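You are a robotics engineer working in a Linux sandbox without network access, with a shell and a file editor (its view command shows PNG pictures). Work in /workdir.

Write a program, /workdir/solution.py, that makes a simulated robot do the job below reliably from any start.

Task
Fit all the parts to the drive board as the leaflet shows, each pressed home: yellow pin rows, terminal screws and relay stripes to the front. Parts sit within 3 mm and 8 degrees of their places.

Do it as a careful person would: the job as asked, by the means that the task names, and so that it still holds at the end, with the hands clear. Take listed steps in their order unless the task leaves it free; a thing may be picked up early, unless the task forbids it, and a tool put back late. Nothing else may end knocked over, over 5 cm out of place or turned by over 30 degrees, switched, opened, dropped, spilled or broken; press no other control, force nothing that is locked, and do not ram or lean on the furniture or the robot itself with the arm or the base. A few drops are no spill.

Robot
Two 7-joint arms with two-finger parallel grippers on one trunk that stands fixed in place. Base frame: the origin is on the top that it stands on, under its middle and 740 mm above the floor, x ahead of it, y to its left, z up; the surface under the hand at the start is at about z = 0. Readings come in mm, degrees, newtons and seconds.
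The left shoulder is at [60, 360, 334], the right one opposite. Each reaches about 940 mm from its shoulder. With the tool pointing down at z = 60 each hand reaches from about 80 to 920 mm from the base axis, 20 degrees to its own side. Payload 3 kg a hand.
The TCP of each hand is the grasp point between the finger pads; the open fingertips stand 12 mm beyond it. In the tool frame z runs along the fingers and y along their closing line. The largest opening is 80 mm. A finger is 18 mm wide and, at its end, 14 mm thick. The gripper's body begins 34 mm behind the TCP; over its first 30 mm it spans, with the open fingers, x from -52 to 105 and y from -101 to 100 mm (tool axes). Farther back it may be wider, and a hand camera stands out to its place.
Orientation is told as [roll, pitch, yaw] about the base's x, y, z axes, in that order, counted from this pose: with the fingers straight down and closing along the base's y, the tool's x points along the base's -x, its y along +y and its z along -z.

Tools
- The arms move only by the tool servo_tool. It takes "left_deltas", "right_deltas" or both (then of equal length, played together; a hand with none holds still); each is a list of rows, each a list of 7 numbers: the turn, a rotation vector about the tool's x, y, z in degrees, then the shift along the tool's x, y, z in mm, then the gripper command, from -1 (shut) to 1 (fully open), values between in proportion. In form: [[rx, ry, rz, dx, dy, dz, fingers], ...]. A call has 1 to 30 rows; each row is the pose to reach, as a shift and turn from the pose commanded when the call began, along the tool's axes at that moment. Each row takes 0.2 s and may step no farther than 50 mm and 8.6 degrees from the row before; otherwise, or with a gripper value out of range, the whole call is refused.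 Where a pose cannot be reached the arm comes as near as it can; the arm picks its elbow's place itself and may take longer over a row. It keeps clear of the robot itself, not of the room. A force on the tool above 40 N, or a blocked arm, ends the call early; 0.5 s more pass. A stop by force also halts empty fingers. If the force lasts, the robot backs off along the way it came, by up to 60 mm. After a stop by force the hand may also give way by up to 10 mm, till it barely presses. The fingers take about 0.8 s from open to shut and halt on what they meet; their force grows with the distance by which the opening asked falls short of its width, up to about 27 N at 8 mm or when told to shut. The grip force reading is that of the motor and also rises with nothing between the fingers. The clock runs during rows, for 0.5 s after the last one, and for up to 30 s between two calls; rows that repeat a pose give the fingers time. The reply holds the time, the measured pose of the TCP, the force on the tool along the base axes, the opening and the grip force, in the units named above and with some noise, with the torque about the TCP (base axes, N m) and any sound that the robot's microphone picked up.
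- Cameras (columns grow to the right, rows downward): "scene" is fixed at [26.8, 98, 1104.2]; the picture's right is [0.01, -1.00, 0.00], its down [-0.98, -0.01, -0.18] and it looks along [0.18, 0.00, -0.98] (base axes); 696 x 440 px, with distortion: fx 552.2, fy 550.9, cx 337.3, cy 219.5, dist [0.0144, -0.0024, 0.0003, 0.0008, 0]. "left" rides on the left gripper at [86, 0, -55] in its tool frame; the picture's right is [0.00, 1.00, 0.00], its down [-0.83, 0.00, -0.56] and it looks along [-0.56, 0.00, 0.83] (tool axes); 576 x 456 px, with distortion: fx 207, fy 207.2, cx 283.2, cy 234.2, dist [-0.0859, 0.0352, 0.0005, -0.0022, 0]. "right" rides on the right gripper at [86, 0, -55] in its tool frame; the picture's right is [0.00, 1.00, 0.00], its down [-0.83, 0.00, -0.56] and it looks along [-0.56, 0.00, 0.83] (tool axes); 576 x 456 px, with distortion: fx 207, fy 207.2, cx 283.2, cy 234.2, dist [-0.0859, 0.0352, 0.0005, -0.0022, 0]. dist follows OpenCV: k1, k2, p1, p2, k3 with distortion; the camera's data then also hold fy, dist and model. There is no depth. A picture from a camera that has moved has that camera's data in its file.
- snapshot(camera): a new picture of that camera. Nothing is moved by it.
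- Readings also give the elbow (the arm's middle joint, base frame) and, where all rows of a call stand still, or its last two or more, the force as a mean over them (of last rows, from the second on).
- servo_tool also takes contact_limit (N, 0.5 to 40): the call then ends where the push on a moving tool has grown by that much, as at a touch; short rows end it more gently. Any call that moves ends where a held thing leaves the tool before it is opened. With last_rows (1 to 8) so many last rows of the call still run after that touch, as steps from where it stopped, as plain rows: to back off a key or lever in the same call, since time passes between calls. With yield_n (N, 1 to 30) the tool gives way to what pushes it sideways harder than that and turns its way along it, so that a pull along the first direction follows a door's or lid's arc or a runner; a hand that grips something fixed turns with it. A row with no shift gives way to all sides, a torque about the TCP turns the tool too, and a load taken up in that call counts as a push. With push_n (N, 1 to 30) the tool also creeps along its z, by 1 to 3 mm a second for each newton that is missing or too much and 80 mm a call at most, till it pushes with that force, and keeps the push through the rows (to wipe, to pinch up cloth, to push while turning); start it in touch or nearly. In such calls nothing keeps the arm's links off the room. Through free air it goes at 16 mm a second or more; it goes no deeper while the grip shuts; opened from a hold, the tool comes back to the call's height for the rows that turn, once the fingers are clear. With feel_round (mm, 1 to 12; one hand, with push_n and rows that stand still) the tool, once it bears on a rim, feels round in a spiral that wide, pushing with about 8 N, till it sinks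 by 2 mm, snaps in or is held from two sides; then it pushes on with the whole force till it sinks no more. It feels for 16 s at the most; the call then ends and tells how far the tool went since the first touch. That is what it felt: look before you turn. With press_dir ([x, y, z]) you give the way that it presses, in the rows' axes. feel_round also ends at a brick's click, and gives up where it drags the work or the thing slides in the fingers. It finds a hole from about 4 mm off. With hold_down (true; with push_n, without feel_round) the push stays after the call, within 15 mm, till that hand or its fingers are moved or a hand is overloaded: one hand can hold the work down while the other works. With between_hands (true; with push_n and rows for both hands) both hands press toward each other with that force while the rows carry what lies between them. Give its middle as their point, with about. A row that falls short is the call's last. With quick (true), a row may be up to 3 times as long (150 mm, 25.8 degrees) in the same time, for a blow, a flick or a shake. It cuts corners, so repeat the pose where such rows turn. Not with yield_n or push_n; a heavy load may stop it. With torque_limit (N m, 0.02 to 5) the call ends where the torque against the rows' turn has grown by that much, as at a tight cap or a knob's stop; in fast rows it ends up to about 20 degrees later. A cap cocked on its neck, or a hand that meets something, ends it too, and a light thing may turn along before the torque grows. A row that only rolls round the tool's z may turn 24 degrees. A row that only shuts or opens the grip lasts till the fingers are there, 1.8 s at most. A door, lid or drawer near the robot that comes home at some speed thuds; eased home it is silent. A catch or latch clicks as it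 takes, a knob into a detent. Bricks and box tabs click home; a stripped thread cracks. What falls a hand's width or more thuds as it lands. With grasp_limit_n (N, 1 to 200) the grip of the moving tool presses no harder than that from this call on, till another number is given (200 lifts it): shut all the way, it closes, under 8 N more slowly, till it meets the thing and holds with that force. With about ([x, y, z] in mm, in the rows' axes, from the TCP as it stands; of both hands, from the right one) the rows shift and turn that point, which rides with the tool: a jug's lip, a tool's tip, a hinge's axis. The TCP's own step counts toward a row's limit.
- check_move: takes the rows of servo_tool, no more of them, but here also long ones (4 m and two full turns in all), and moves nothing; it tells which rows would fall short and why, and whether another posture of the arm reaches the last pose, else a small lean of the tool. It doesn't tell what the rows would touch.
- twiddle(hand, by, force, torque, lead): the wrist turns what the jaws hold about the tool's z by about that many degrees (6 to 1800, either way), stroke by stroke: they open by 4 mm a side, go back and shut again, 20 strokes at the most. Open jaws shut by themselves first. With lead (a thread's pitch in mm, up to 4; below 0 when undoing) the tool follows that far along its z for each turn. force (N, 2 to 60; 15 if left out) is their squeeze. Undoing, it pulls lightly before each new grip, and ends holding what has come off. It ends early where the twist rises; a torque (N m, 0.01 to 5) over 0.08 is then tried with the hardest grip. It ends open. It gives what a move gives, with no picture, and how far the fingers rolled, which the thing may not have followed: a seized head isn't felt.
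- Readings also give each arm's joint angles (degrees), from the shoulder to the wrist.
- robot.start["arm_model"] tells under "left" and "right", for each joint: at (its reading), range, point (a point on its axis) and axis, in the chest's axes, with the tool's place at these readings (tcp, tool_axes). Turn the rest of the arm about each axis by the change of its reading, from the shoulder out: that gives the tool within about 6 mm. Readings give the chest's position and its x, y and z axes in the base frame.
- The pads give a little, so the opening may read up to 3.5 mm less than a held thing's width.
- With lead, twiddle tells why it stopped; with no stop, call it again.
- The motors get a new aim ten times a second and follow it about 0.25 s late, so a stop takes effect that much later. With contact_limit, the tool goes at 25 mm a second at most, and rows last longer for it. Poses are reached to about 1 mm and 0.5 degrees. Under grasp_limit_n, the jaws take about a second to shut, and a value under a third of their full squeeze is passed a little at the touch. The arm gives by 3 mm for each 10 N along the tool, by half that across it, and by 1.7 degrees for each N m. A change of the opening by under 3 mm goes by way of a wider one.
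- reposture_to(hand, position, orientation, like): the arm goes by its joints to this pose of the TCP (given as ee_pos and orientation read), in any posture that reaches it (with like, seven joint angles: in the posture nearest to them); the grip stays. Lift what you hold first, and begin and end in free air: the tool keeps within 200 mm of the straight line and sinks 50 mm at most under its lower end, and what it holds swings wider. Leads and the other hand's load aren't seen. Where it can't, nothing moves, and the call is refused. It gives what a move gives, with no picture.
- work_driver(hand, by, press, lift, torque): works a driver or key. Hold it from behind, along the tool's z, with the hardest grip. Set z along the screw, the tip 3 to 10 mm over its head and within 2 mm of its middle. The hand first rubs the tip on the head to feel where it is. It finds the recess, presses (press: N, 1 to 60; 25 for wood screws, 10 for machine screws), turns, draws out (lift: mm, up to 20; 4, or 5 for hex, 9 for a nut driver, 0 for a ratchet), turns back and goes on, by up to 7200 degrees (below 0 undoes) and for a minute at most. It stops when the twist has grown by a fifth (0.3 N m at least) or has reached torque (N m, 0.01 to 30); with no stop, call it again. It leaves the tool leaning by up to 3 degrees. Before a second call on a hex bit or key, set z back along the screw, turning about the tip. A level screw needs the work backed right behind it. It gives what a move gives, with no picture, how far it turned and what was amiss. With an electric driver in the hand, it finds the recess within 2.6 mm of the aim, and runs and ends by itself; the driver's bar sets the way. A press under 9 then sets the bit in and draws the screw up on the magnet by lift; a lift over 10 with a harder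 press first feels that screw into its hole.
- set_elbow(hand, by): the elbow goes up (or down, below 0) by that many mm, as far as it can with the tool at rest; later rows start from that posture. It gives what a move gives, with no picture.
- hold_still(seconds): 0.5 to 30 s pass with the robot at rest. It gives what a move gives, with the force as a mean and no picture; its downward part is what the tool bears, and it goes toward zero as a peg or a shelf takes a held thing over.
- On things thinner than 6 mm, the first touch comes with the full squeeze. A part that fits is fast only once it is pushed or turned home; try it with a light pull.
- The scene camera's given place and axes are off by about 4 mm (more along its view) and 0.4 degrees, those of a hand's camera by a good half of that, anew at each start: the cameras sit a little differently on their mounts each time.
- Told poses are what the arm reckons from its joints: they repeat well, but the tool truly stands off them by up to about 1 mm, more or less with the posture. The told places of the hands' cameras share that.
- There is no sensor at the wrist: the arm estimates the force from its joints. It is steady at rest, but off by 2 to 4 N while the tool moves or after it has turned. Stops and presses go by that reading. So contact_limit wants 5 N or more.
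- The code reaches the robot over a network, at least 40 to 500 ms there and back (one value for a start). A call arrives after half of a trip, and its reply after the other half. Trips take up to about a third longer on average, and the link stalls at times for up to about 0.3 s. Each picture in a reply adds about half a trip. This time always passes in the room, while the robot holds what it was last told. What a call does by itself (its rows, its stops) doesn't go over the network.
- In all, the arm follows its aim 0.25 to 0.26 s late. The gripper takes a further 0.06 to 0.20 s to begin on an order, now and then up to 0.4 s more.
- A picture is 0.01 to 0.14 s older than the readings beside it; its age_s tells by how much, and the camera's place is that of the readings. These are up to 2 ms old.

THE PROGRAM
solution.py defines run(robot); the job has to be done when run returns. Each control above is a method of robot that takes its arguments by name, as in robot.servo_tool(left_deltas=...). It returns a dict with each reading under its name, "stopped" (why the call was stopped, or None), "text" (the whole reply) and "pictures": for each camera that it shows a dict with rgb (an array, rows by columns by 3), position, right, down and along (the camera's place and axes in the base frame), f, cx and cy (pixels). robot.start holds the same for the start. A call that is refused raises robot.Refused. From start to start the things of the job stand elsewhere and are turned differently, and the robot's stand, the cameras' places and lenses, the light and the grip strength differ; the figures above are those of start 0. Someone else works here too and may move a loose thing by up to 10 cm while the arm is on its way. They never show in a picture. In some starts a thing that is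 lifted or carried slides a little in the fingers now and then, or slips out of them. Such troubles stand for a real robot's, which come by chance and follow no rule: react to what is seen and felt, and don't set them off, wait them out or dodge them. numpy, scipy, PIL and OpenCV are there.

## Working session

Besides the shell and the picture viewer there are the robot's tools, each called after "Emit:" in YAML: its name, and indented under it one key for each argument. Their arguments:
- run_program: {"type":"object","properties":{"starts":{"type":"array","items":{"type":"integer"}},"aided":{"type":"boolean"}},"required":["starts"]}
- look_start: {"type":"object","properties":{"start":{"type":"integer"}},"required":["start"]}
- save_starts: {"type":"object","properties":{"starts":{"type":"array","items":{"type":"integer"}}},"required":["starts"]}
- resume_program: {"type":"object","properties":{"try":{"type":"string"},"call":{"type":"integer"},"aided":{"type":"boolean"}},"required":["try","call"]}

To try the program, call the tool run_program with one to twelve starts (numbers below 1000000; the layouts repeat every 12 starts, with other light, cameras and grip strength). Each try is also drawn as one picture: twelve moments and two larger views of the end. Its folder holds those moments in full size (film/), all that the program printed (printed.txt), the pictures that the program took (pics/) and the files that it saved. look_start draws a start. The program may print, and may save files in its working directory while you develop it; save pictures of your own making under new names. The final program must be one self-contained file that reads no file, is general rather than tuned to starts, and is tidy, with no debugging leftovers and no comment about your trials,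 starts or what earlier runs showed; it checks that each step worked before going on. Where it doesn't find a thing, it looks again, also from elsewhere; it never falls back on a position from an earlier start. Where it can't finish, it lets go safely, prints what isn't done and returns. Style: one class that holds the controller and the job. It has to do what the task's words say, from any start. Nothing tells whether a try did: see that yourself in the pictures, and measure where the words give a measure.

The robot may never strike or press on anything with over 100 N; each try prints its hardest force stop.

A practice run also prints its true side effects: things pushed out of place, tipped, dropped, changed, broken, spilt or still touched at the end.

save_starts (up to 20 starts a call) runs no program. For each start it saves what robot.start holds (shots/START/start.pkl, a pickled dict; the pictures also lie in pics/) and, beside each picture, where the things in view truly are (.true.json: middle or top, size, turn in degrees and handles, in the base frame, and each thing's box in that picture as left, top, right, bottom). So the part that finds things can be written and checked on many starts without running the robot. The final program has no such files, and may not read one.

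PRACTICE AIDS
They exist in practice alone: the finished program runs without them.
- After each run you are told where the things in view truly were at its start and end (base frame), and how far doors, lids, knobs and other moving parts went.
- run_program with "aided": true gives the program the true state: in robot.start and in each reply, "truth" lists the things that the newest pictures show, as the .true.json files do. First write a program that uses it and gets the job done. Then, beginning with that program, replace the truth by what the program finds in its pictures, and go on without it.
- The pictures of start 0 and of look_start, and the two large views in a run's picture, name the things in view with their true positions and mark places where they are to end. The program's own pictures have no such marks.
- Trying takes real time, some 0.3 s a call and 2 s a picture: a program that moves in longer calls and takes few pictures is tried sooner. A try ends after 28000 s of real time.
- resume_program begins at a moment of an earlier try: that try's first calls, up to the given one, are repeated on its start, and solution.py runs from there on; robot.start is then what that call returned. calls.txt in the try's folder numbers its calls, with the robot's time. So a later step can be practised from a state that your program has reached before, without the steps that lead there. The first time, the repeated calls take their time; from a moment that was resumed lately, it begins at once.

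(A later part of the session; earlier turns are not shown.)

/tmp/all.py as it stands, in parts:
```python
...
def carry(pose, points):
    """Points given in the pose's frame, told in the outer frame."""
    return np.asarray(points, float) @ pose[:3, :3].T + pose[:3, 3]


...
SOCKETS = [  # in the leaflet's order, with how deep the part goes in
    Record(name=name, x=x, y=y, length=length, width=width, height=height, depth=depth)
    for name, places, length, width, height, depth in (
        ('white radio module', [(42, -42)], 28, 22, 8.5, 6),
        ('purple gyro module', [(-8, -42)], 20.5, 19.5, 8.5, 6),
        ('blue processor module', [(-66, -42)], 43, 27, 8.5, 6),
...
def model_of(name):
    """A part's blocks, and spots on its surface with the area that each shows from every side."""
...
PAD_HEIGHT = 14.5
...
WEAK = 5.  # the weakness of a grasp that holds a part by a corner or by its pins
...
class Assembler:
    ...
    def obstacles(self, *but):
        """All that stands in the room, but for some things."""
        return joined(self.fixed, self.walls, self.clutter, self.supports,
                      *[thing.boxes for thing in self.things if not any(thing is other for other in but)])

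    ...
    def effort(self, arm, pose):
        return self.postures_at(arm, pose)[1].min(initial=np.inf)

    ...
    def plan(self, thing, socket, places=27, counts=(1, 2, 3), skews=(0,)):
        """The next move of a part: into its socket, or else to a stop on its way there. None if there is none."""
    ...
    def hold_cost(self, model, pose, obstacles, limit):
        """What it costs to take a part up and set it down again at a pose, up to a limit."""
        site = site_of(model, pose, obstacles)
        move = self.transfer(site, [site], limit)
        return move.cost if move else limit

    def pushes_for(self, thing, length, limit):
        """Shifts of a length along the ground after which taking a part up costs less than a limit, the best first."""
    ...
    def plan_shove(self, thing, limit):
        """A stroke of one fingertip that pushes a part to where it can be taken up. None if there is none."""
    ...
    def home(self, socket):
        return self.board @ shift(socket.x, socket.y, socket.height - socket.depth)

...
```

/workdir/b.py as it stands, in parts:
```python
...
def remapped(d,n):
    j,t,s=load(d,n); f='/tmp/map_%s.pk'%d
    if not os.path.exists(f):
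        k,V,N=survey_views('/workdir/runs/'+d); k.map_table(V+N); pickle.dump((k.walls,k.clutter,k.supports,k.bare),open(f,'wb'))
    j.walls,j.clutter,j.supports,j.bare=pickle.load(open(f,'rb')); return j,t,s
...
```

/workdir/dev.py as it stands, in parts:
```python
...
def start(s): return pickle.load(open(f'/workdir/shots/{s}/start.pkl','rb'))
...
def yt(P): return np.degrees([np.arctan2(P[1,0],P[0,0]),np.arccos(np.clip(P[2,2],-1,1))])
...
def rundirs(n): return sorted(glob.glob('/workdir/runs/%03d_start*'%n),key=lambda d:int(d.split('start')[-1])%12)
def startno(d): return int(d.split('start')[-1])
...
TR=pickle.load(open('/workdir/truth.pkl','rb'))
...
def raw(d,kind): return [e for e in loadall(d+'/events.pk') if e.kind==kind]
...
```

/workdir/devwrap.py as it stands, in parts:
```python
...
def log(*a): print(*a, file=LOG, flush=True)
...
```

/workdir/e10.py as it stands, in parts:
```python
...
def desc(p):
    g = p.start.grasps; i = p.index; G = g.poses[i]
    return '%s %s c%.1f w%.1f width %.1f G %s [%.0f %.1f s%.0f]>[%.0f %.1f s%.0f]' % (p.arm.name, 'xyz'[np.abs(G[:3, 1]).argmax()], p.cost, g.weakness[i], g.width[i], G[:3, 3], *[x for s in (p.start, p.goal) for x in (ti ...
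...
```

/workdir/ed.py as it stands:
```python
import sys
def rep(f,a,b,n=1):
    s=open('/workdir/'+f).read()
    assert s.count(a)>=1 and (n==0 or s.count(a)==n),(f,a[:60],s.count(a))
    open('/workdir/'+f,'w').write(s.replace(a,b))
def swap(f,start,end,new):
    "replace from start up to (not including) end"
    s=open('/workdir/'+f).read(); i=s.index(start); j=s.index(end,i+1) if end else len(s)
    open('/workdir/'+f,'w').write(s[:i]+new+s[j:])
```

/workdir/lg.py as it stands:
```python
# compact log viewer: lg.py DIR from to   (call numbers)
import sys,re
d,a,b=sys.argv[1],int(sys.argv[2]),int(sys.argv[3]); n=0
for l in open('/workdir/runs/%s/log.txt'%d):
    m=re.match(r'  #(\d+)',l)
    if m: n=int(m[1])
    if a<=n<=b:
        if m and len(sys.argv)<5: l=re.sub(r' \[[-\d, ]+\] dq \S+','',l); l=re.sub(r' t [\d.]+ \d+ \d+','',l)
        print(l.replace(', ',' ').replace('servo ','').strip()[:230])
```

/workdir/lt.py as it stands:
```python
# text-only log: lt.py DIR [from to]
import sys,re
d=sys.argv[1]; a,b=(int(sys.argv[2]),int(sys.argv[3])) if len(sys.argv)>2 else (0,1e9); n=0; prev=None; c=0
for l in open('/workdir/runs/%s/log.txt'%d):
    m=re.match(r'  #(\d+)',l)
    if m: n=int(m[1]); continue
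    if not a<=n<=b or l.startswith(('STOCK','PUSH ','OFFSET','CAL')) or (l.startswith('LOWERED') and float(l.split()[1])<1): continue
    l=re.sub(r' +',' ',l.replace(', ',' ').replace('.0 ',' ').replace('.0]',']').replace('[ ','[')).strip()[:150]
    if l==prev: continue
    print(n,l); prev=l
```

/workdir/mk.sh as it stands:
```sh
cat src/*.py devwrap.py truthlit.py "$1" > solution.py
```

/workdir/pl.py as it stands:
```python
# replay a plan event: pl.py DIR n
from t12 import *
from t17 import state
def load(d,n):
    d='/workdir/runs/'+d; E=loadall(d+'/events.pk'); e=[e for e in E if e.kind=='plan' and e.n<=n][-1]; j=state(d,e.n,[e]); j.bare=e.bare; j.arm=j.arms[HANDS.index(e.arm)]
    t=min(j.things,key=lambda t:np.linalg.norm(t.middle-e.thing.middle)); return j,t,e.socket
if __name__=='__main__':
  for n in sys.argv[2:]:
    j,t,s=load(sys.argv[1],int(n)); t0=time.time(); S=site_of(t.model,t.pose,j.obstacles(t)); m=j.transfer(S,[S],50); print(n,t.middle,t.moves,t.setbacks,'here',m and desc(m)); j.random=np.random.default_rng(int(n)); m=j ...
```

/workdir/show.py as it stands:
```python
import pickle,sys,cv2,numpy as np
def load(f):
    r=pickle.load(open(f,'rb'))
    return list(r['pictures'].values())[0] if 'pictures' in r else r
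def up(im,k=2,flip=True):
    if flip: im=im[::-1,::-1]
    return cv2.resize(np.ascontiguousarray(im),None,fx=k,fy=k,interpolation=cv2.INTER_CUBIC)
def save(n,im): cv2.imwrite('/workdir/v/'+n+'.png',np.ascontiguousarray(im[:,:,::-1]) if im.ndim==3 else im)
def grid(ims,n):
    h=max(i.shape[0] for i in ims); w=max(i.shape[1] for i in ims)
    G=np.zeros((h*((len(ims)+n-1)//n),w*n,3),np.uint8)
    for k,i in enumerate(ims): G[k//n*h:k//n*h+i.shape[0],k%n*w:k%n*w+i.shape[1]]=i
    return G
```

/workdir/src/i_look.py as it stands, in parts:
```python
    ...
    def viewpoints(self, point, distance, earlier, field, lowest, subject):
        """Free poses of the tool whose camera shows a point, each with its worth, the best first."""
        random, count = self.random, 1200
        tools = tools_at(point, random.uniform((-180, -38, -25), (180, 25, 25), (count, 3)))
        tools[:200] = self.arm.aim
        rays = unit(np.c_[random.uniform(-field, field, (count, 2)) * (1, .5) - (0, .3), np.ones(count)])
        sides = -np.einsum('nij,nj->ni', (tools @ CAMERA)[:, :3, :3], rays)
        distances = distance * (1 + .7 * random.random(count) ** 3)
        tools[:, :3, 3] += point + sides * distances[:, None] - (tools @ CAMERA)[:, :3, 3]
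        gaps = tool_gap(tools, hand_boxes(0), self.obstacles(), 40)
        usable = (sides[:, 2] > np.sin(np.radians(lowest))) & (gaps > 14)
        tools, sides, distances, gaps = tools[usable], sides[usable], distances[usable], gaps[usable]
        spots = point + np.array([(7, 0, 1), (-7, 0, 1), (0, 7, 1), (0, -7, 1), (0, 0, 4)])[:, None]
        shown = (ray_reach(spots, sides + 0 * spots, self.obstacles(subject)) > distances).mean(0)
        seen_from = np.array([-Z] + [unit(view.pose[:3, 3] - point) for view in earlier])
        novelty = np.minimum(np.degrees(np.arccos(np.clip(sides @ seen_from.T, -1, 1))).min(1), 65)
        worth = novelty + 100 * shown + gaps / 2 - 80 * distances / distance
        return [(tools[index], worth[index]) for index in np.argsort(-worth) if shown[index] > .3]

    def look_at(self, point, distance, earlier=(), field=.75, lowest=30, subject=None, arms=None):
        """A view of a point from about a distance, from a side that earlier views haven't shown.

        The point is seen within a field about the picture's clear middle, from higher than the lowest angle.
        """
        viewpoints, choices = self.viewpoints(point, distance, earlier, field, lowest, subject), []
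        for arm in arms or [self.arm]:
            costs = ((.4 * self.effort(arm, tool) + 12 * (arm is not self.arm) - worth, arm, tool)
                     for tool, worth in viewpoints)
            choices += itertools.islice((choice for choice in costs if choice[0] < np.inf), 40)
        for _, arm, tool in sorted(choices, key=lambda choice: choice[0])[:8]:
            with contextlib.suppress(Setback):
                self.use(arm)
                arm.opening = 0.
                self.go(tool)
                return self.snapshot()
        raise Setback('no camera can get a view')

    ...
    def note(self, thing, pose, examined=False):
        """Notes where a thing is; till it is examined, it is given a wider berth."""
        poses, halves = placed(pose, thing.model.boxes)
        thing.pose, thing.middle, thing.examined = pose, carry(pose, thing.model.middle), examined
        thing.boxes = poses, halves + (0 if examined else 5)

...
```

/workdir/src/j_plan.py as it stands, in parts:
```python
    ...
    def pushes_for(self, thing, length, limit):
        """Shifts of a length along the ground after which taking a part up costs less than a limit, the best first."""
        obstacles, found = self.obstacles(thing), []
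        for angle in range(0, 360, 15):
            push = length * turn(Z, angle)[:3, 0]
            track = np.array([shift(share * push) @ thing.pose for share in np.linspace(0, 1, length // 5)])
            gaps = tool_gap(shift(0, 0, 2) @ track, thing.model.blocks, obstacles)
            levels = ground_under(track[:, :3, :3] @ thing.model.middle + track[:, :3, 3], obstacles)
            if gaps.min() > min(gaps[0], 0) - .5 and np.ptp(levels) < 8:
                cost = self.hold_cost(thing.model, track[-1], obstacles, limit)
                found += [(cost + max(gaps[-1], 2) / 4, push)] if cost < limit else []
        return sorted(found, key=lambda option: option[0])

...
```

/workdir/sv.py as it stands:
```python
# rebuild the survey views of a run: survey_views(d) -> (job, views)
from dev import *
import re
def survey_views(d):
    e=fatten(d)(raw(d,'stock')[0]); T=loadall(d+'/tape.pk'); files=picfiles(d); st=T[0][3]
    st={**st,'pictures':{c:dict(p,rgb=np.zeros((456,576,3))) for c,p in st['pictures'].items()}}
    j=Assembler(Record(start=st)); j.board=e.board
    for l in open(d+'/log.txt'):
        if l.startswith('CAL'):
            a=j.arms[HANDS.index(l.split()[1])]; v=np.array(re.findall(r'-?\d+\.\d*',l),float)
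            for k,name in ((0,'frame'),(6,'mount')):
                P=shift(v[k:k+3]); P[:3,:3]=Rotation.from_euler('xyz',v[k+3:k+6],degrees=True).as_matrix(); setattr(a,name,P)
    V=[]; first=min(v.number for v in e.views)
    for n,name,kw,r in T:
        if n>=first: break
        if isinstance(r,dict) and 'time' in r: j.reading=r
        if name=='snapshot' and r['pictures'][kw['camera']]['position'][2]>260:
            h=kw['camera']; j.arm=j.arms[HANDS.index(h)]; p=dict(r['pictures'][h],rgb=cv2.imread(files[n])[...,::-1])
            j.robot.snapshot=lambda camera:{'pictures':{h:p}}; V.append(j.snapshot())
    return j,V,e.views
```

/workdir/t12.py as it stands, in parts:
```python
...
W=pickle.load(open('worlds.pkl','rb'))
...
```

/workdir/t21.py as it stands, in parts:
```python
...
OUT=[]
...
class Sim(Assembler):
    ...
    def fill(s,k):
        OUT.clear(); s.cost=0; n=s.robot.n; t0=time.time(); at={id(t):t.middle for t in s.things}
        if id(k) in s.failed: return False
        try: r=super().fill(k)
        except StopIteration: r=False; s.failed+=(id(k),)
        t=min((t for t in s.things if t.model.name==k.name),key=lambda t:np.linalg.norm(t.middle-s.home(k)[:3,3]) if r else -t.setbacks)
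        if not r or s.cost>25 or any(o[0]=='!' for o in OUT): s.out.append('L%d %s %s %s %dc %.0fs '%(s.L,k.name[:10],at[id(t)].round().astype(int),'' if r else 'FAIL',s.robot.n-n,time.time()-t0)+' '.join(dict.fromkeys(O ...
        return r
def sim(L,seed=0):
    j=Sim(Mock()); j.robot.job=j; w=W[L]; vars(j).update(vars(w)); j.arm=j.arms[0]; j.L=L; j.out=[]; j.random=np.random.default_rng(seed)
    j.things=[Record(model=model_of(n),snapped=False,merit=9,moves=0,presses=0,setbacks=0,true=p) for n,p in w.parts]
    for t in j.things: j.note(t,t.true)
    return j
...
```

```bash
cd /workdir && cat > c.py <<'E'
from b import *
for n in sys.argv[2:]:
    j,t,s=remapped(sys.argv[1],int(n)); t0=time.time()
    m=j.plan(t,s); h=j.hold_cost(t.model,t.pose,j.obstacles(t),47); print(n,t.middle,'hold %.1f'%h,m and desc(m),'%.0fs'%(time.time()-t0),flush=True)
    if not m or m.start.grasps.weakness[m.index]>WEAK:
        print([(round(float(c),1),p[:2].round().tolist()) for c,p in j.pushes_for(t,40,h-2)]); k=j.plan_shove(t,h-2); print('   ',k and (k.push,k.cost),'%.0fs'%(time.time()-t0))
E
python c.py 021_start124 837 849 867 & python c.py 021_start124 886 908 925; wait
```

```text
837 [159.58 161.16   2.08] hold 47.0 None 1s
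886 [146.95 143.15   2.05] hold 47.0 None 1s
[(3.1, [-39.0, -10.0]), (3.1, [-35.0, -20.0]), (3.1, [-28.0, -28.0]), (3.1, [-20.0, -35.0]), (3.1, [-10.0, -39.0]), (3.4, [-35.0, 20.0]), (3.4, [-39.0, 10.0]), (3.4, [-40.0, 0.0]), (3.8, [-20.0, 35.0]), (3.8, [-28.0, 28.0]), (6.5, [-10.0, 39.0])]
    (array([-10.35, -38.64,   0.  ]), 8.921529362162179) 16s
908 [141.79 125.86   2.22] hold 9.8 r x c23.5 w3.7 [1 3.0 s17]>[1 0.2 s13] @[193  66  16] t86 1s
925 [109.45 133.49   2.01] hold 2.6 r x c18.7 w2.1 [1 0.3 s23]>[1 0.2 s25] @[193 150  16] t86 2s
[(3.1, [-35.0, -20.0]), (3.1, [-28.0, -28.0]), (3.4, [-40.0, 0.0]), (3.4, [-39.0, -10.0]), (3.8, [-28.0, 28.0]), (3.8, [-35.0, 20.0]), (3.8, [-39.0, 10.0]), (5.9, [-20.0, -35.0]), (17.3, [-20.0, 35.0])]
    (array([-20.  , -34.64,   0.  ]), 20.028548006093253) 22s
849 [157.71 191.85   2.37] hold 47.0 None 0s
[(3.3, [-28.0, -28.0]), (3.7, [-39.0, -10.0]), (3.7, [-35.0, -20.0]), (4.1, [-35.0, 20.0]), (4.1, [-39.0, 10.0]), (4.1, [-40.0, 0.0]), (4.6, [-20.0, -35.0]), (4.7, [-28.0, 28.0]), (5.4, [-20.0, 35.0]), (6.1, [-10.0, 39.0]), (6.3, [0.0, 40.0]), (11.2, [-0.0, -40.0])]
    (array([-20.  , -34.64,   0.  ]), 13.1400156492412) 26s
867 [149.98 168.     2.3 ] hold 47.0 None 0s
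[(3.0, [-28.0, -28.0]), (3.0, [-20.0, -35.0]), (3.4, [-39.0, -10.0]), (3.4, [-35.0, -20.0]), (3.7, [-39.0, 10.0]), (3.7, [-40.0, 0.0]), (4.2, [-20.0, 35.0]), (4.2, [-28.0, 28.0]), (4.2, [-35.0, 20.0]), (4.9, [-10.0, -39.0]), (6.9, [-0.0, -40.0]), (8.2, [10.0, -39.0]), (10.5, [0.0, 40.0]), (11.0, [-10.0, 39.0]), (14.0, [10.0, 39.0])]
    (array([-20.  , -34.64,   0.  ]), 9.446947667104576) 17s
```

```bash
cd /workdir && python lt.py 021_start129 300 500 | cut -c1-190; python lt.py 021_start123 235 400 | cut -c1-190
```

```text
302 FIT blue processor module e1.6 c1.3 r0.49 a0 rest [470.1 506.3 6.7] [-132.8 0. ] TRUE [470 506 7] -133 0
302 PLAN left y c6.4 w1.6 width 25.4 G [0.7 0. 18.9] [0 0 s4]>[0 0.4 s121] SOCKET
307 AGAIN d [0.5 -0.1 0. ] r [-0. -0. 0.2] e1 c1 [469.8 505.9 6.7] [-133. 0.] TRUE [470 506 7] -133 0
318 AGAIN held d [0.4 -0.2 0.5] r [-0. -1. 0.1] e1.2 c1.2 [277.7 305.4 58.6] [-90. 1.1] TRUE [278 306 59] -90 0
328 SETBACK the left arm stopped: stopped in row 4 (left hand): the held thing left the tool; the commanded pose is now the measured one
349 FIT blue processor module e1.2 c1.2 r0.42 a0 rest [277.8 306.1 29.7] [-89.9 0. ] TRUE [278 306 30] -90 1
349 PRESS
360 PUSHED 4.1
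366 FIT blue processor module e1.2 c1.2 r0.45 a0 rest [277.6 306.2 29.6] [-90.1 0. ] TRUE [278 306 30] -90 0
366 FILLED blue processor module
366 FILL red driver module -84 8
372 FIT red driver module e1.3 c0.9 r0.36 a0 rest [333.4 396.9 10.4] [-78.6 0. ] TRUE [334 397 11] -79 0
372 PLAN right y c2.6 w1.8 width 9 G [4.2 0. 25.2] [-5 0 s16]>[-5 0.2 s14] SOCKET
374 AGAIN d [-0.3 -0.4 0. ] r [-0.1 0. -0.7] e1.4 c0 [333.8 397.2 10.4] [-78. 0.] TRUE [334 397 11] -79 0
379 AGAIN held d [0.1 0. 0.2] r [-0. 1.5 0. ] e1.3 c1.2 [328.1 323.2 65.1] [-90.3 1.8] TRUE [328 324 66] -90 0
390 PUSHED 8.7 snap
400 FIT red driver module e1.3 c1.2 r0.29 a0 rest [327.8 324.1 34.5] [-90.4 0. ] TRUE [328 324 35] -90 1
400 FILLED red driver module
400 FILL red driver module -44 8
414 FIT red driver module e1.4 c0.8 r0.28 a0 rest [247.6 397.9 10.6] [-88.3 0. ] TRUE [248 398 11] -89 0
414 PLAN right x c9.1 w4.6 width 9 G [-2. -2.1 34.3] [-15 0.1 s86]>[-15 1.9 s13] SOCKET
416 AGAIN d [0.1 -0.4 -0. ] r [0.3 0. 1. ] e1.2 c0.3 [247.7 398.3 10.6] [-89.4 0. ] TRUE [248 398 11] -89 0
421 SETBACK the right arm stopped: stopped in row 15 (right hand): the held thing left the tool; the commanded pose is now the measured one
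445 FIT red driver module e1.7 c1 r0.73 a0 rest [357.1 304.2 31.1] [33.5 107.8] TRUE [357 305 31] 34 108
445 PLAN left y c16 w2.6 width 15.2 G [17. 0. 14.6] [-23 0.7 s23]>[55 1.7 s32] @[291 -82 19] t30
452 AGAIN d [0.7 -0.3 -0.3] r [-0.3 0. -0.7] e1.5 c0.8 [357.6 304.9 31.1] [34.3 107.8] TRUE [357 305 31] 34 108
458 AGAIN held d [0.3 -0.3 0.3] r [-0. 2.3 -0. ] e1.3 c0.7 [296.2 -80. 58.6] [-153.9 27.8] TRUE [297 -80 59] -154 30
472 FIT red driver module e1 c0.1 r0.79 a2 [377.5 29.8 34.4] [-8.2 48.7] TRUE [289 -84 26] -158 0
476 FIT red driver module e0.7 c0.2 r0.80 a1 [378.6 28.9 33. ] [-121.1 40.2] TRUE [289 -84 26] -158 0
476 SETBACK the red driver module is not where it was seen
495 FIT red driver module e1.9 c0.6 r0.35 a0 rest [289. -84.1 26.1] [-157.5 0. ] TRUE [289 -84 26] -158 0
495 PLAN right y c5.1 w1.8 width 9 G [5. 0. 24.3] [-0 0 s44]>[0 0.1 s14] SOCKET
241 FIT purple gyro module e1.2 c1.4 r0.60 a0 rest [278.1 148.4 29.7] [-90.9 0. ] TRUE [278 149 29] -90 1
241 FILLED purple gyro module
241 FILL blue processor module -66 -42
254 FIT blue processor module e0 c0 r0.00 a16 [343.8 441. -2.8] [96.9 98.1] TRUE [320 486 12] 85 38
254 SETBACK the blue processor module is not where it was seen
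287 FIT blue processor module e1.8 c1.2 r0.54 a0 [319.9 485.3 11.6] [85.1 37.8] TRUE [320 486 12] 85 38
287 NUDGE blue processor module [319.9 485.3 11.6] left [-35. -60.6 0. ] c18.6 o79 t54
313 FIT blue processor module e0 c-1.6 r-57.41 a21 [283.1 437.5 -12.2] [-167.5 147.8] TRUE [312 479 7] 96 0
313 SETBACK the blue processor module is not where it was seen
344 FIT blue processor module e1.4 c1.2 r0.48 a0 rest [312.5 479.1 5.8] [96. 0.] TRUE [312 479 7] 96 0
344 PLAN left y c13.4 w2.3 width 25.4 G [12.7 0. 20.5] [-20 1 s92]>[-20 3.6 s123] SOCKET
352 AGAIN d [0.5 -0.2 -0.2] r [-0.1 0. -0.2] e1.7 c0.6 [312.8 478.6 5.8] [96.2 0. ] TRUE [312 479 7] 96 0
363 AGAIN held d [0.5 0.1 0.5] r [-0. -0.2 -0. ] e1.6 c0.6 [277.9 206.3 59.6] [-89.9 0.3] TRUE [277 207 61] -90 0
374 PUSHED 8.1
374 AGAIN held d [0.5 -0. 0.5] r [-0. 2. -0.] e0.5 c-0.9 [278.7 205.4 31.7] [-90.2 1.9] TRUE [278 206 36] -90 9
389 FIT blue processor module e1.4 c1.1 r0.50 a0 rest [277.8 207.1 35. ] [-90.8 0. ] TRUE [278 207 36] -90 2
389 PRESS
393 LOWERED 1.4
```

```bash
cd /workdir && cat > ds.py <<'E'
# drops against grasp weakness
import glob,re,sys,numpy as np
rows=[]
for d in sorted(sum((glob.glob('runs/%s_start*'%a) for a in sys.argv[1:]),[])):
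    cur=None; last=''
    for l in open(d+'/log.txt'):
        if l.startswith('PLAN'): cur=[float(re.search(r' w([\d.]+)',l)[1]),0,d[5:],l.strip()]; rows.append(cur); fit=lastfit
        if l.startswith('FIT'): lastfit=l[4:22]
        if l.startswith('  #'): last=l
        if l.startswith('SETBACK') and ('left the' in l) and cur and not cur[1]: cur[1]=1; print(cur[2],fit,cur[3][5:110],'|',last.split('] [')[0].strip())
w=np.array([r[:2] for r in rows])
for a,b in ((0,1.5),(1.5,2),(2,2.5),(2.5,3.2),(3.2,4),(4,5),(5,99)): m=(w[:,0]>=a)&(w[:,0]<b); print(a,b,m.sum(),w[m,1].sum())
E
python ds.py 018 019 020 021
```

```text
018_start101 blue processor mod left x c5.3 w2.4 width 45.6 G [-0.3  1.8 17.5] [-25 0.4 s28]>[-25 0.6 s100] SOCKET | #361 servo l 6 [349.5, 459.5, 61.1
018_start101 red driver module  left y c4.0 w2.1 width 9.0 G [ 2.   0.  27.9] [35 0.6 s10]>[35 0.8 s53] SOCKET | #484 repos l 0 [386.7, 378.2, 123.9
018_start101 orange terminal pl left x c13.5 w2.9 width 18.5 G [ -0.  -12.2   9.4] [-1 2.2 s8]>[-1 0.1 s45] @[367 504  16] t86 | #784 servo l 18 [378.9, 439.5, 59.0
018_start96 blue processor mod right y c2.1 w1.6 width 25.4 G [-0.2  0.  19.3] [-1 0.0 s16]>[-5 0.4 s13] SOCKET | #270 servo r 6 [224.8, 228.4, 49.9
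018_start96 blue processor mod right y c2.1 w1.6 width 25.4 G [-0.2  0.  19.3] [-2 0.0 s15]>[-5 0.4 s13] SOCKET | #291 servo r 5 [223.8, 228.5, 51.5
018_start97 purple gyro module right x c2.8 w2.3 width 21.0 G [ 0.   1.  16.9] [5 0.0 s15]>[5 0.5 s12] SOCKET | #167 repos r 0 [311.3, 306.3, 108.4
018_start97 red driver module  left x c2.8 w1.4 width 9.0 G [-2.  -2.5 25.7] [-10 0.0 s16]>[-10 0.1 s81] SOCKET | #305 servo l 18 [380.4, 306.0, 69.5
019_start105 red driver module  right y c2.9 w1.9 width 9.0 G [ 5.2  0.  24.3] [-5 0.0 s16]>[-5 0.1 s14] SOCKET | #408 servo r 8 [327.8, 318.5, 77.9
019_start107 red driver module  left x c12.9 w1.8 width 9.0 G [-2.  -8.7 24.4] [-15 0.5 s37]>[-15 0.2 s54] @[264  24  14] t0 | #509 repos l 0 [325.8, 556.0, 93.7
019_start108 blue processor mod right y c2.7 w1.6 width 25.4 G [-0.2  0.  19.3] [-1 0.0 s20]>[-5 0.4 s13] SOCKET | #254 servo r 5 [218.1, 228.3, 47.0
019_start113 purple gyro module left x c20.7 w3.8 width 21.0 G [ 0.   3.5 19.5] [50 3.0 s131]>[50 2.8 s26] skew30 @[152 200   0] t0 | #196 servo l 27 [237.1, 332.2, 72.1
020_start110 red driver module  right y c4.0 w1.8 width 9.0 G [ 3.8  0.  25.2] [-5 0.0 s20]>[-5 0.1 s17] SOCKET | #475 servo r 2 [330.7, 394.7, 69.4
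020_start116 orange terminal pl right x c3.0 w1.1 width 9.8 G [ 0.   0.7 22.7] [0 0.0 s9]>[0 0.0 s13] SOCKET | #832 servo r 6 [453.9, 43.9, 53.3
021_start124 white radio module left x c8.7 w2.4 width 30.0 G [ 0.   1.1 19.3] [-5 0.0 s26]>[-5 0.5 s166] SOCKET | #216 repos l 0 [215.5, 626.3, 123.9
021_start129 blue processor mod left y c6.4 w1.6 width 25.4 G [ 0.7  0.  18.9] [0 0.0 s4]>[0 0.4 s121] SOCKET | #328 servo l 4 [277.8, 306.1, 46.4
021_start129 red driver module  right x c9.1 w4.6 width 9.0 G [-2.  -2.1 34.3] [-15 0.1 s86]>[-15 1.9 s13] SOCKET | #421 servo r 15 [325.2, 285.3, 109.3
021_start130 white radio module right y c4.0 w2.2 width 20.3 G [-1.5  0.  20.1] [-15 0.1 s22]>[-15 0.8 s13] SOCKET | #154 servo r 9 [243.3, 207.2, 67.0
0 1.5 155 2.0
1.5 2 86 7.0
2 2.5 92 5.0
2.5 3.2 53 1.0
3.2 4 69 1.0
4 5 23 1.0
5 99 10 0.0
```

```bash
cd /workdir && cat > a.py <<'E'
from dev import *
for d in rundirs(21):
    e=raw(d,'stock')[0]; L=startno(d)%12; o=[]
    for P,h in zip(*e.supports):
        if abs(h[2]*2-PAD_HEIGHT)<.01 and h[0]>40 and P[2,3]<8:
            t=min((t for t in TR[L] if 'pad' in t['name']),key=lambda t:np.linalg.norm(P[:3,3]-t['centre'])); o.append('%s %s %s %.1f'%((P[:2,3]-t['centre'][:2]).round(1),(2*h[:2]).round(1),t['size'][:2],(yt(P)[0]-t['yaw']+45)%90-45))
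    print(L,*o,sep=' | ')
E
python a.py; timeout 560 python t21.py "[2,8]" 1 2>&1 | tail -45 | cut -c1-150
```

```text
1 | [-2.5  0.9] [168.3 167.2] [160.0, 164.0] -0.3 | [ 0.6 -1.1] [165.8 163.3] [160.0, 164.0] 0.2
3 | [ 0.5 -0.4] [166. 163.] [160.0, 164.0] 0.0 | [ 0.2 -2. ] [163.9 163.3] [160.0, 164.0] -0.4
4 | [0.9 3.2] [169.6 167.1] [160.0, 164.0] -0.5 | [ 1.5 -1.4] [166.5 160.5] [160.0, 164.0] 0.0
5 | [0.4 0.1] [167.1 162.9] [160.0, 164.0] 0.2 | [ 0.  -1.5] [166. 161.] [160.0, 164.0] 0.0
7 | [-0.6  0. ] [165.1 162.7] [160.0, 164.0] 0.0 | [-0.6 -0.8] [165.5 159.7] [160.0, 164.0] 0.5
9 | [ 0.1 -0.8] [166.5 163. ] [160.0, 164.0] 0.0 | [ 0.5 -2.3] [163.5 165. ] [160.0, 164.0] 0.0
10 | [-0.  -0.2] [166.  162.5] [160.0, 164.0] 0.0 | [ 1.1 -0.7] [165.3 160.4] [160.0, 164.0] 0.3
11 | [ 0.2 -0.8] [166.5 162.5] [160.0, 164.0] 0.0 | [ 0.8 -0.3] [165.5 159.5] [160.0, 164.0] 0.0
numpy/_core/_methods.py:235: RuntimeWarning: invalid va
  return um.subtract(
Not done: a red driver module is not fitted.
L8 purple gyr [197 419   6]  56c 17s | l x c14.7 w3.4 [-15 0.1 s159]>[-15 0.6 s243] !swung
L8 blue proce [147 647   6]  73c 17s | l y c8.3 w1.5 [-5 0.0 s95]>[-5 0.5 s116] !swung
L8 red driver [205 515  11]  65c 17s | l y c8.5 w1.9 [-10 0.1 s101]>[-10 0.1 s134] !swung
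L8 red driver [382 742  -1] FAIL 26c 41s !up the red driver module(advance<fill)
L8 yellow bla [131 -41   2]  46c 6s | l x c12.7 w4.3 [-31 1.5 s15]>[55 3.8 s53] !swung
L8 calls 718 repost 196 slack 1 time 156
L2 purple gyr [246 453  20]  51c 13s | l x c11.2 w2.3 [-5 0.0 s167]>[-5 0.5 s103] !swung
L2 red driver [440 379   8]  111c 60s | l y c18.5 w1.1 [-1 0.1 s15]>[-1 0.0 s110] @[320 380  29] t124 !swung | l y c12.8 w1.6 [-39 1.0 s5]>[50 1.5 s6]
L2 red driver [421 474  11]  103c 26s | l x c11.0 w1.4 [25 0.9 s78]>[25 0.3 s43] @[368 392  14] t0 !swung | r y c3.7 w1.8 [-5 0.0 s18]>[-5 0.1 s17] !t
L2 red driver [336 522  11]  70c 14s | l x c13.7 w2.0 [-25 0.9 s78]>[-25 0.4 s15] @[152  72   0] t0 !swung | r y c3.5 w1.8 [0 0.0 s16]>[0 0.1 s12]
L2 yellow bla [286 -14   2]  84c 20s | SHOVE l [-39. -10.   0.] c9.6 o3 t1 | l x c19.3 w2.9 [16 1.7 s11]>[16 0.4 s38] @[143  58   2] t86 | l x c10.6 w
L2 blue blade [412 191   6]  59c 10s | l z c18.7 w4.9 [14 0.5 s6]>[14 0.2 s18] @[267 -96  21] t92 !swung | l x c7.6 w3.2 [56 2.4 s25]>[-30 0.6 s11]
L2 green term [ 83 -65  10]  42c 8s | l y c6.1 w1.2 [40 1.0 s22]>[40 1.0 s15] !swung
L2 calls 897 repost 215 slack 2 time 208
```

```bash
cd /workdir && cat > a.py <<'E'
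from t12 import *
print([(t['centre'],t['yaw'],t['tilt']) for t in TR[8] if 'driver' in t['name']])
print([(carry(p,model_of(n).middle).round(),yt(p).round()) for n,p in W[8].parts if 'driver' in n])
E
python a.py; python lt.py 020_start116 | grep -i "driver" | grep -v AGAIN | cut -c1-170
```

```text
[([382.0, 741.0, -2.0], 180.0, 170), ([205.0, 515.0, 11.0], 106.0, 0), ([297.0, 564.0, 25.0], -117.0, 0)]
[(array([382., 742.,  -1.]), array([-179.,  164.])), (array([205., 515.,  11.]), array([106.,   0.])), (array([297., 564.,  26.]), array([-117.,    0.]))]
356 FILL red driver module -84 8
366 FIT red driver module e1.2 c0.9 r0.29 a0 rest [297.4 564.6 25. ] [-116.8 0. ] TRUE [297 564 25] -117 0
401 FIT red driver module e1.3 c1.1 r0.33 a0 rest [328.2 424.2 34.3] [-90. 0.] TRUE [328 424 34] -90 0
401 FILLED red driver module
401 FILL red driver module -44 8
417 FIT red driver module e1.8 c0.7 r0.35 a0 rest [205. 515.1 10.8] [106.5 0. ] TRUE [205 515 11] 106 0
467 FIT red driver module e1.4 c0.8 r0.29 a0 rest [328.2 384.2 34.5] [-89.8 0. ] TRUE [328 384 35] -90 1
467 FILLED red driver module
467 FILL red driver module -4 8
482 FIT red driver module e2 c1 r0.82 a0 [382.2 742.2 -1.8] [179.8 165.6] TRUE [382 742 -2] -180 170
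486 FIT red driver module e1.3 c1.3 r0.71 a0 [382.2 744.6 -0.9] [-179.8 178.8] TRUE [382 742 -2] -180 170
486 SETBACK there is no way to take up the red driver module
492 FIT red driver module e1.3 c0.6 r0.92 a1 [378. 739.7 6.5] [179.7 165.1] TRUE [382 742 -2] -180 170
498 FIT red driver module e1.2 c1 r0.77 a0 [381.1 743. 0.2] [-178.7 172.5] TRUE [382 742 -2] -180 170
498 NUDGE red driver module [381.1 743. 0.2] left [120. 0. 0.] c30.9 o79 t-39
524 FIT red driver module e1.4 c0.9 r0.89 a0 [487.7 741.7 2.3] [-178.5 171.6] TRUE [490 742 -2] -180 170
528 FIT red driver module e1.5 c1 r0.77 a0 [488.4 742.4 0.7] [-178.3 171.4] TRUE [490 742 -2] -180 170
564 FIT red driver module e1.2 c1.1 r0.58 a0 rest [233.5 614.9 6.9] [-134.7 104.7] TRUE [233 615 7] -135 105
596 FIT red driver module e1.3 c1 r0.38 a0 rest [232.3 609.6 10.8] [1.3 0. ] TRUE [232 609 11] 1 0
629 FIT red driver module e1.4 c1 r0.30 a0 rest [328.4 343.7 34.6] [-91.2 0. ] TRUE [328 344 34] -90 0
629 FILLED red driver module
```

```bash
cd /workdir && python - <<'E'
from ed import *
rep('src/j_plan.py','np.ptp(levels) < 8','np.ptp(levels.clip(0)) < 8',1)
E
python lg.py 020_start116 497 566 | cut -c1-170 | grep -v repos; cat t21.py
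```

```text
#498 l 2 [375.4 657.2 52.5] [-21.9 8.3 -120.5] F [5.8 0.8 -2.6] w 0.0 15.3
FIT red driver module e1.2 c1.0 r0.77 a0  [381.1 743.    0.2] [-178.7  172.5] TRUE [382.0 742.0 -2.0] -180.0 170
NUDGE red driver module [381.1 743.    0.2] left [120.   0.   0.] c30.9 o79 t-39
#500 l 3 [375.2 595.0 103.7] [-21.9 8.2 -120.5] F [4.5 -0.4 -2.4] w 78.8 0.0
#504 l 3 [312.7 728.7 63.3] [24.0 -31.9 78.8] F [-0.1 -1.3 -1.8] w 78.8 0.0
#505 l 11 [312.6 728.8 32.9] [23.9 -31.9 78.9] F [-0.2 -0.1 2.6] w 78.8 0.2
LOWERED -0.2
#506 l 28 [421.3 728.6 33.2] [23.9 -31.9 78.8] F [0.5 -0.6 -3.5] w 78.8 0.1
#507 l 3 [432.5 728.5 33.5] [23.9 -31.9 78.9] F [-0.4 1.3 2.8] w 78.7 0.1
#508 l 1 [430.1 728.3 33.2] [23.9 -31.9 78.8] F [-0.1 1.8 1.3] w 78.8 0.1
#509 l 4 [430.0 728.3 63.0] [23.9 -31.9 78.9] F [0.2 1.9 1.2] w 78.8 0.1
SETBACK no camera can get a view
#510 l 4 [395.5 668.6 121.4] [23.8 -31.7 78.8] F [0.1 0.7 2.1] w 0.0 16.2
#514 l 4 [499.1 642.9 29.9] [-0.9 7.4 -57.5] F [3.0 0.8 0.2] w 0.0 17.1
SETBACK no camera can get a view
#516 l 18 [493.0 634.1 136.5] [5.2 20.5 -132.9] F [5.4 1.2 -0.3] w 0.0 16.4
#518 l 6 [416.5 609.9 120.5] [5.9 10.6 -100.5] F [3.2 0.2 0.6] w 0.0 16.6
SETBACK no camera can get a view
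SETBACK no camera can get a view
SETBACK no camera can get a view
SETBACK no camera can get a view
STOCK red driver module [490.4 742.3  -0.1] 2.1
SETBACK no camera can get a view
#520 l 8 [481.7 637.1 45.2] [6.6 5.5 -57.4] F [3.7 1.1 0.0] w 0.0 16.2
#522 l 1 [489.6 637.7 40.4] [6.7 5.5 -57.5] F [1.7 1.3 -1.0] w 0.0 16.8
#524 l 1 [502.8 645.1 42.8] [6.6 5.5 -57.5] F [2.6 1.2 -0.3] w 0.0 16.4
FIT red driver module e1.4 c0.9 r0.89 a0  [487.7 741.7   2.3] [-178.5  171.6] TRUE [490.0 742.0 -2.0] -180.0 170
#526 l 2 [498.3 642.7 29.6] [2.9 2.0 -51.0] F [2.0 3.2 0.1] w 0.0 16.4
#528 l 1 [478.8 645.8 49.4] [3.0 2.0 -51.0] F [3.2 1.9 1.2] w 0.0 15.8
FIT red driver module e1.5 c1.0 r0.77 a0  [488.4 742.4   0.7] [-178.3  171.4] TRUE [490.0 742.0 -2.0] -180.0 170
PLAN left x c38.2 w7.2 width 18.5 G [ -0.  -13.1  -9.3] [56 3.8 s146]>[-10 0.3 s66] @[224 624  10] t105
#530 l 2 [455.8 606.0 88.6] [3.1 2.0 -51.0] F [3.7 1.2 1.3] w 32.0 0.1
#535 l 5 [489.6 733.0 52.0] [-1.4 56.4 -89.3] F [5.9 -1.0 0.3] w 32.0 0.2
AGAIN  d [0.3 1.2 0.5] r [-1.2  0.   0.8] e1.7 c1.4 [489.6 743.    0.7] [-179.8  171.4] TRUE [490.0 742.0 -2.0] -180.0 170
#537 l 11 [489.2 732.9 21.3] [-1.2 56.3 -89.3] F [-1.1 0.5 0.7] w 32.0 0.0
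LOWERED -0.2
#538 l 1 [489.2 732.8 21.4] [-1.2 56.3 -89.2] F [-1.1 0.4 1.1] w 17.6 21.0
#539 l 6 [489.2 732.7 52.3] [-1.2 56.3 -89.3] F [-0.9 1.6 0.5] w 17.6 20.7
#540 l 5 [395.5 678.9 141.9] [-1.2 56.3 -89.3] F [-2.3 0.7 -1.1] w 17.6 20.7
#546 l 4 [220.3 627.9 55.0] [-0.1 -10.1 -44.8] F [-2.8 3.2 1.4] w 17.6 21.0
AGAIN held d [0.2 0.1 0.3] r [-0.1 -0.8  0.1] e2.2 c0.6 [231.3 617.   37.9] [-134.9  104.2] TRUE [233.0 615.0 37.0] -135.0 104
#548 l 11 [220.3 627.8 24.8] [-0.2 -10.2 -44.8] F [-1.5 -1.4 3.5] w 17.6 20.5
LOWERED 0.9
#549 l 1 [220.5 627.8 23.9] [-0.2 -10.2 -44.8] F [-0.1 -1.0 0.3] w 31.7 0.1
#550 l 4 [220.2 627.0 53.8] [-0.2 -10.2 -44.8] F [-1.2 -2.2 -0.4] w 31.7 0.0
#551 l 2 [243.3 588.0 92.3] [-0.1 -10.0 -44.8] F [0.8 -2.1 0.2] w 0.0 16.4
#553 l 2 [234.2 550.7 59.9] [6.8 -31.9 -132.5] F [-0.4 -0.6 1.0] w 0.0 16.4
#555 l 1 [233.7 549.7 79.9] [6.8 -31.8 -132.5] F [0.0 0.2 0.0] w 0.0 15.7
#558 l 1 [249.7 576.1 68.2] [2.6 -33.5 -48.7] F [-1.8 -0.9 0.7] w 0.0 16.3
#560 l 1 [249.3 556.9 74.6] [2.8 -33.4 -48.7] F [-1.2 -1.3 2.7] w 0.0 16.6
#564 l 3 [245.6 666.1 38.5] [13.6 -5.0 71.7] F [-3.3 -2.3 1.5] w 0.0 16.0
FIT red driver module e1.2 c1.1 r0.58 a0 rest [233.5 614.9   6.9] [-134.7  104.7] TRUE [233.0 615.0 7.0] -135.0 105
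PLAN left x c22.9 w3.0 width 9.0 G [ -2.  -12.5  26.5] [-25 1.6 s68]>[60 2.2 s127] @[232 612   2] t20
#566 l 11 [247.8 603.4 44.9] [-0.2 -24.7 135.5] F [-3.7 -1.7 0.3] w 36.0 0.0
AGAIN  d [ 0.5 -0.  -0.2] r [0.1 0.  0.2] e2.0 c0.2 [233.9 614.6   6.9] [-135.   104.7] TRUE [233.0 615.0 7.0] -135.0 105
# kinematic run of the whole job on stored worlds: t21.py "range(12)" [seed]
from t12 import *
import dev
class Mock:
    class Refused(Exception): pass
    def __init__(s):
        s.start=dict(start(0)); s.r=dict(s.start); s.q={h:PARKED.copy() for h in HANDS}; s.r['stopped']=None; s.n=0; s.re=0; s.worst=99
        for h in HANDS: s.r[h+'_grip_width']=0; s.upd(h)
        s.start.update({k:v for k,v in s.r.items() if k!='pictures'})
    def upd(s,h):
        s.n+=1; T=arm_shape(h,s.q[h])[0][0]; s.r=dict(s.r,pictures={}); s.r[h+'_joint angles']=s.q[h].tolist(); s.r[h+'_ee_pos']=T[:3,3].round(1).tolist(); s.r[h+'_orientation']=Rotation.from_matrix((T@DOWN)[:3,:3]).as_euler('xyz',degrees=True).round(1).tolist(); return s.r
    def servo_tool(s,**kw):
        h='left' if 'left_deltas' in kw else 'right'; rows=np.array(kw[h+'_deltas']); T=s.job.arm.aim
        tr=followed(h,s.q[h][None],np.array([T@nudge(r) for r in rows]))[0][0]; s.worst=min(s.worst,s.job.slack(s.job.arm,tr).min())
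        s.q[h]=tr[-1]; s.r[h+'_grip_width']=max((rows[-1,6]+1)*40,s.job.w); return s.upd(h)
    def reposture_to(s,hand,like,**kw): s.q[hand]=np.array(like); s.job.arm.held and OUT.append('!swung'); s.re+=1; return s.upd(hand)
OUT=[]
_i=Setback.__init__
def _l(self,*a): OUT.append('!%s(%s)'%(a[0][-24:],'<'.join(f.name for f in __import__('traceback').extract_stack()[-4:-2][::-1]))); _i(self,*a)
Setback.__init__=_l
class Sim(Assembler):
    w=0; failed=()
    def snapshot(s): s.robot.n+=1; return Record(pose=s.tool()@CAMERA)
    def examine(s,t):
        V=[]; m=carry(t.true,t.model.middle)
        for _ in range(3): V.append(s.look_at(np.r_[m[:2],max(m[2],ground_under(m,s.ground(m))+4,4)],85,V,subject=t,arms=s.arms))
        s.note(t,t.true,True)
    def seen_again(s,v,m,p,*a): return Record(pose=p,edges=2,colour=1)
    def board_offset(s,v): return np.zeros(3)
    def take_stock(s,v): pass
    def survey(s): pass
    def doubt(s,t): raise StopIteration
    def pick(s,t,p):
        s.move=p; OUT.append('| '+desc(p)); s.cost+=p.cost+25*bool(p.start.skew or p.start.grasps.weakness[p.index]>4.5); super().pick(t,p)
    def shove(s,t,k):
        OUT.append('| SHOVE %s %s c%.1f o%.0f t%.0f'%(k.arm.name[0],k.push.round(),k.cost,k.opening,tilt(k.way[1]))); s.cost+=25; super().shove(t,k); t.true=t.pose
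    def grip(s,o): s.w=0 if o else float(s.move.start.grasps.width[s.move.index]); super().grip(o)
    def push(s,d): s.slide(shift(0,0,2.5-d)@s.arm.aim); s.robot.n+=6; s.last_sound='snap'; return s.tool()
    def let_go(s,site):
        t=s.arm.held.thing; m=t.model; P=site.pose
        if not site.in_socket and site is not s.move.start:
            up=max(landings_of(m.name),key=lambda l:l[0]@P[2,:3])[1]; Q=about(carry(P,m.middle),leaning(P[:3,:3]@up,Z))@P
            P=shift(0,0,carry(P,m.corners)[...,2].min()-carry(Q,m.corners)[...,2].min())@Q
        t.true=P; super().let_go(site)
    def fill(s,k):
        OUT.clear(); s.cost=0; n=s.robot.n; t0=time.time(); at={id(t):t.middle for t in s.things}
        if id(k) in s.failed: return False
        try: r=super().fill(k)
        except StopIteration: r=False; s.failed+=(id(k),)
        t=min((t for t in s.things if t.model.name==k.name),key=lambda t:np.linalg.norm(t.middle-s.home(k)[:3,3]) if r else -t.setbacks)
        if not r or s.cost>25 or any(o[0]=='!' for o in OUT): s.out.append('L%d %s %s %s %dc %.0fs '%(s.L,k.name[:10],at[id(t)].round().astype(int),'' if r else 'FAIL',s.robot.n-n,time.time()-t0)+' '.join(dict.fromkeys(OUT))[:330])
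        return r
def sim(L,seed=0):
    j=Sim(Mock()); j.robot.job=j; w=W[L]; vars(j).update(vars(w)); j.arm=j.arms[0]; j.L=L; j.out=[]; j.random=np.random.default_rng(seed)
    j.things=[Record(model=model_of(n),snapped=False,merit=9,moves=0,presses=0,setbacks=0,true=p) for n,p in w.parts]
    for t in j.things: j.note(t,t.true)
    return j
def job(L):
    T=time.time(); j=sim(L,int((sys.argv+[0])[2])); j.work()
    print('\n'.join(j.out+['L%d calls %d repost %d slack %.0f time %.0f'%(L,j.robot.n,j.robot.re,j.robot.worst,time.time()-T)]),flush=True)
if __name__=='__main__': Pool(2).map(job,eval(sys.argv[1]),1)
```

```bash
cd /workdir && cat > one.py <<'E'
# kinematic sim of one socket over seeds: one.py L socket_index x y seeds
from t21 import *
def one(seed):
    L,k,x,y=map(int,sys.argv[1:5]); j=sim(L,seed); me=min((t for t in j.things if t.model.name==SOCKETS[k].name),key=lambda t:np.hypot(*(t.middle[:2]-(x,y)))); used=[me]
    for s in SOCKETS[:k]:
        t=next(t for t in j.things if t.model.name==s.name and not any(t is u for u in used)); used.append(t); t.true=j.home(s); t.snapped=True; j.note(t,t.true,True)
    T=time.time(); r=j.fill(SOCKETS[k]); print(seed,r,j.robot.n,'%.0fs'%(time.time()-T),' '.join(o for o in OUT if o!='!swung')[:600],flush=True)
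Pool(2).map(one,range(int(sys.argv[5])),1)
E
timeout 570 python one.py 8 5 382 742 4
```

```text
0 False 19 31s !no camera can get a view(examine<advance) | SHOVE l [120.   0.   0.] c37.7 o78 t-35 !no camera can get a view(examine<advance) !no camera can get a view(examine<advance)
1 False 17 32s | SHOVE l [120.   0.   0.] c38.1 o79 t-30 !no camera can get a view(examine<advance) !no camera can get a view(examine<advance) !no camera can get a view(examine<advance)
2 True 110 80s | SHOVE l [120.   0.   0.] c39.2 o79 t-39 !no camera can get a view(examine<advance) | l x c35.6 w6.5 [-34 6.9 s18]>[25 0.5 s42] @[272 111  25] t105 | l x c15.4 w3.1 [50 1.5 s37]>[-35 1.3 s19] @[267 106  17] t20 | r y c3.9 w1.8 [-0 0.0 s13]>[-0 0.1 s18]
3 True 125 125s !no camera can get a view(examine<advance) | SHOVE l [120.   0.   0.] c38.3 o79 t-31 | l x c41.1 w6.5 [-34 6.9 s18]>[25 0.5 s85] @[239 608  10] t105 | l x c21.9 w1.9 [-15 0.5 s61]>[70 3.2 s131] @[376 588  17] t20 | l y c6.7 w1.8 [-0 0.0 s12]>[-0 0.1 s136]
```

```bash
cd /workdir && cat > a.py <<'E'
from t21 import *
j=sim(8,0); me=min(j.things,key=lambda t:np.hypot(*(t.middle[:2]-(382,742))))
for x in (382,500):
  for dist,field,low in ((85,.75,30),(110,.75,30),(130,.75,30),(85,1,25)):
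    o=[]
    for k in range(5):
        V=j.viewpoints(np.array([x,742,4.]),dist,[],field,low,me); o.append((len(V),sum(j.effort(j.arms[0],t)<np.inf for t,w in V)))
    print(x,dist,field,low,o)
E
python a.py
```

```text
382 85 0.75 30 [(1, 1), (0, 0), (2, 2), (1, 1), (0, 0)]
382 110 0.75 30 [(7, 7), (12, 12), (10, 10), (10, 10), (11, 11)]
382 130 0.75 30 [(25, 25), (27, 27), (29, 28), (22, 22), (29, 29)]
382 85 1 25 [(3, 3), (1, 1), (3, 3), (2, 2), (2, 2)]
500 85 0.75 30 [(1, 1), (0, 0), (1, 1), (0, 0), (0, 0)]
500 110 0.75 30 [(2, 2), (4, 4), (3, 3), (2, 2), (7, 7)]
500 130 0.75 30 [(16, 16), (11, 11), (14, 13), (14, 14), (10, 10)]
500 85 1 25 [(0, 0), (0, 0), (1, 1), (1, 1), (0, 0)]
```

```bash
cd /workdir && python - <<'E'
from ed import *
f='src/i_look.py'
rep(f,'''each with its worth, the best first."""
        random, count''','''each with its worth."""
        random, count''',1)
rep(f,'''        worth = novelty + 100 * shown + gaps / 2 - 80 * distances / distance
        return [(tools[index], worth[index]) for index in np.argsort(-worth) if shown[index] > .3]
''','''        worth = novelty + 100 * shown + gaps / 2 - 90 * np.log(distances)
        return list(zip(tools[shown > .3], worth[shown > .3]))
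''',1)
rep(f,'''        viewpoints, choices = self.viewpoints(point, distance, earlier, field, lowest, subject), []
''','''        viewpoints, choices = [], []
        for farther in np.geomspace(1, 1.6, 12):
            if len(viewpoints) < 25:
                viewpoints += self.viewpoints(point, distance * farther, earlier, field, lowest, subject)
        viewpoints.sort(key=lambda viewpoint: -viewpoint[1])
''',1)
rep(f,'''A view of a point from about a distance, from a side''','''A view of a point from a distance or somewhat more, from a side''',1)
E
timeout 570 python one.py 8 5 382 742 6
```

```text
0 True 122 73s | SHOVE l [120.   0.   0.] c39.4 o79 t-28 | l x c37.2 w6.5 [-34 6.9 s18]>[25 0.5 s20] @[265  56  25] t105 | l x c16.2 w2.3 [-30 1.5 s29]>[55 2.5 s11] @[268 104  17] t20 | r y c4.3 w1.8 [0 0.0 s17]>[0 0.1 s15]
1 True 105 74s | SHOVE l [120.   0.   0.] c38.1 o78 t-29 | l x c35.4 w6.5 [-34 6.9 s18]>[25 0.5 s27] @[263  58  25] t105 | l x c14.8 w2.3 [-30 0.9 s18]>[55 1.8 s9] @[267 102  17] t20 | r y c4.2 w1.8 [0 0.0 s13]>[0 0.1 s15]
2 True 118 67s | SHOVE l [120.   0.   0.] c38.1 o79 t-37 | l x c35.7 w6.5 [-34 6.9 s18]>[25 0.5 s9] @[307 135  25] t105 | r x c15.4 w2.9 [55 1.9 s32]>[-30 0.7 s24] @[265 100  17] t20 | r y c3.8 w1.8 [-0 0.0 s13]>[-0 0.1 s18]
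3 True 115 72s | SHOVE l [120.   0.   0.] c38.5 o76 t-27 | l x c35.6 w6.5 [-34 6.9 s18]>[25 0.5 s33] @[262  60  25] t105 | l x c14.3 w2.3 [-30 0.9 s18]>[55 1.6 s15] @[263 100  17] t20 | r y c4.1 w1.8 [0 0.0 s12]>[0 0.1 s15]
4 True 106 67s | SHOVE l [120.   0.   0.] c37.8 o78 t-35 | l x c35.8 w6.5 [-34 6.9 s18]>[25 0.5 s60] @[255  99  25] t105 | r x c14.4 w2.7 [-30 0.6 s12]>[55 1.6 s34] @[292 136  17] t20 | r y c3.3 w1.8 [0 0.0 s14]>[-0 0.1 s18]
5 True 118 63s | SHOVE l [120.   0.   0.] c38.5 o79 t-33 | l x c36.7 w6.5 [-34 6.9 s18]>[25 0.5 s14] @[263  93  25] t105 | r x c16.4 w2.9 [60 3.2 s23]>[-25 0.5 s40] @[261 102  17] t20 | r y c3.7 w1.8 [-0 0.0 s12]>[0 0.1 s15]
```

```bash
cd /workdir && sh mk.sh e10.py && cp -r src v/src_022
```

```text
(no output)
```

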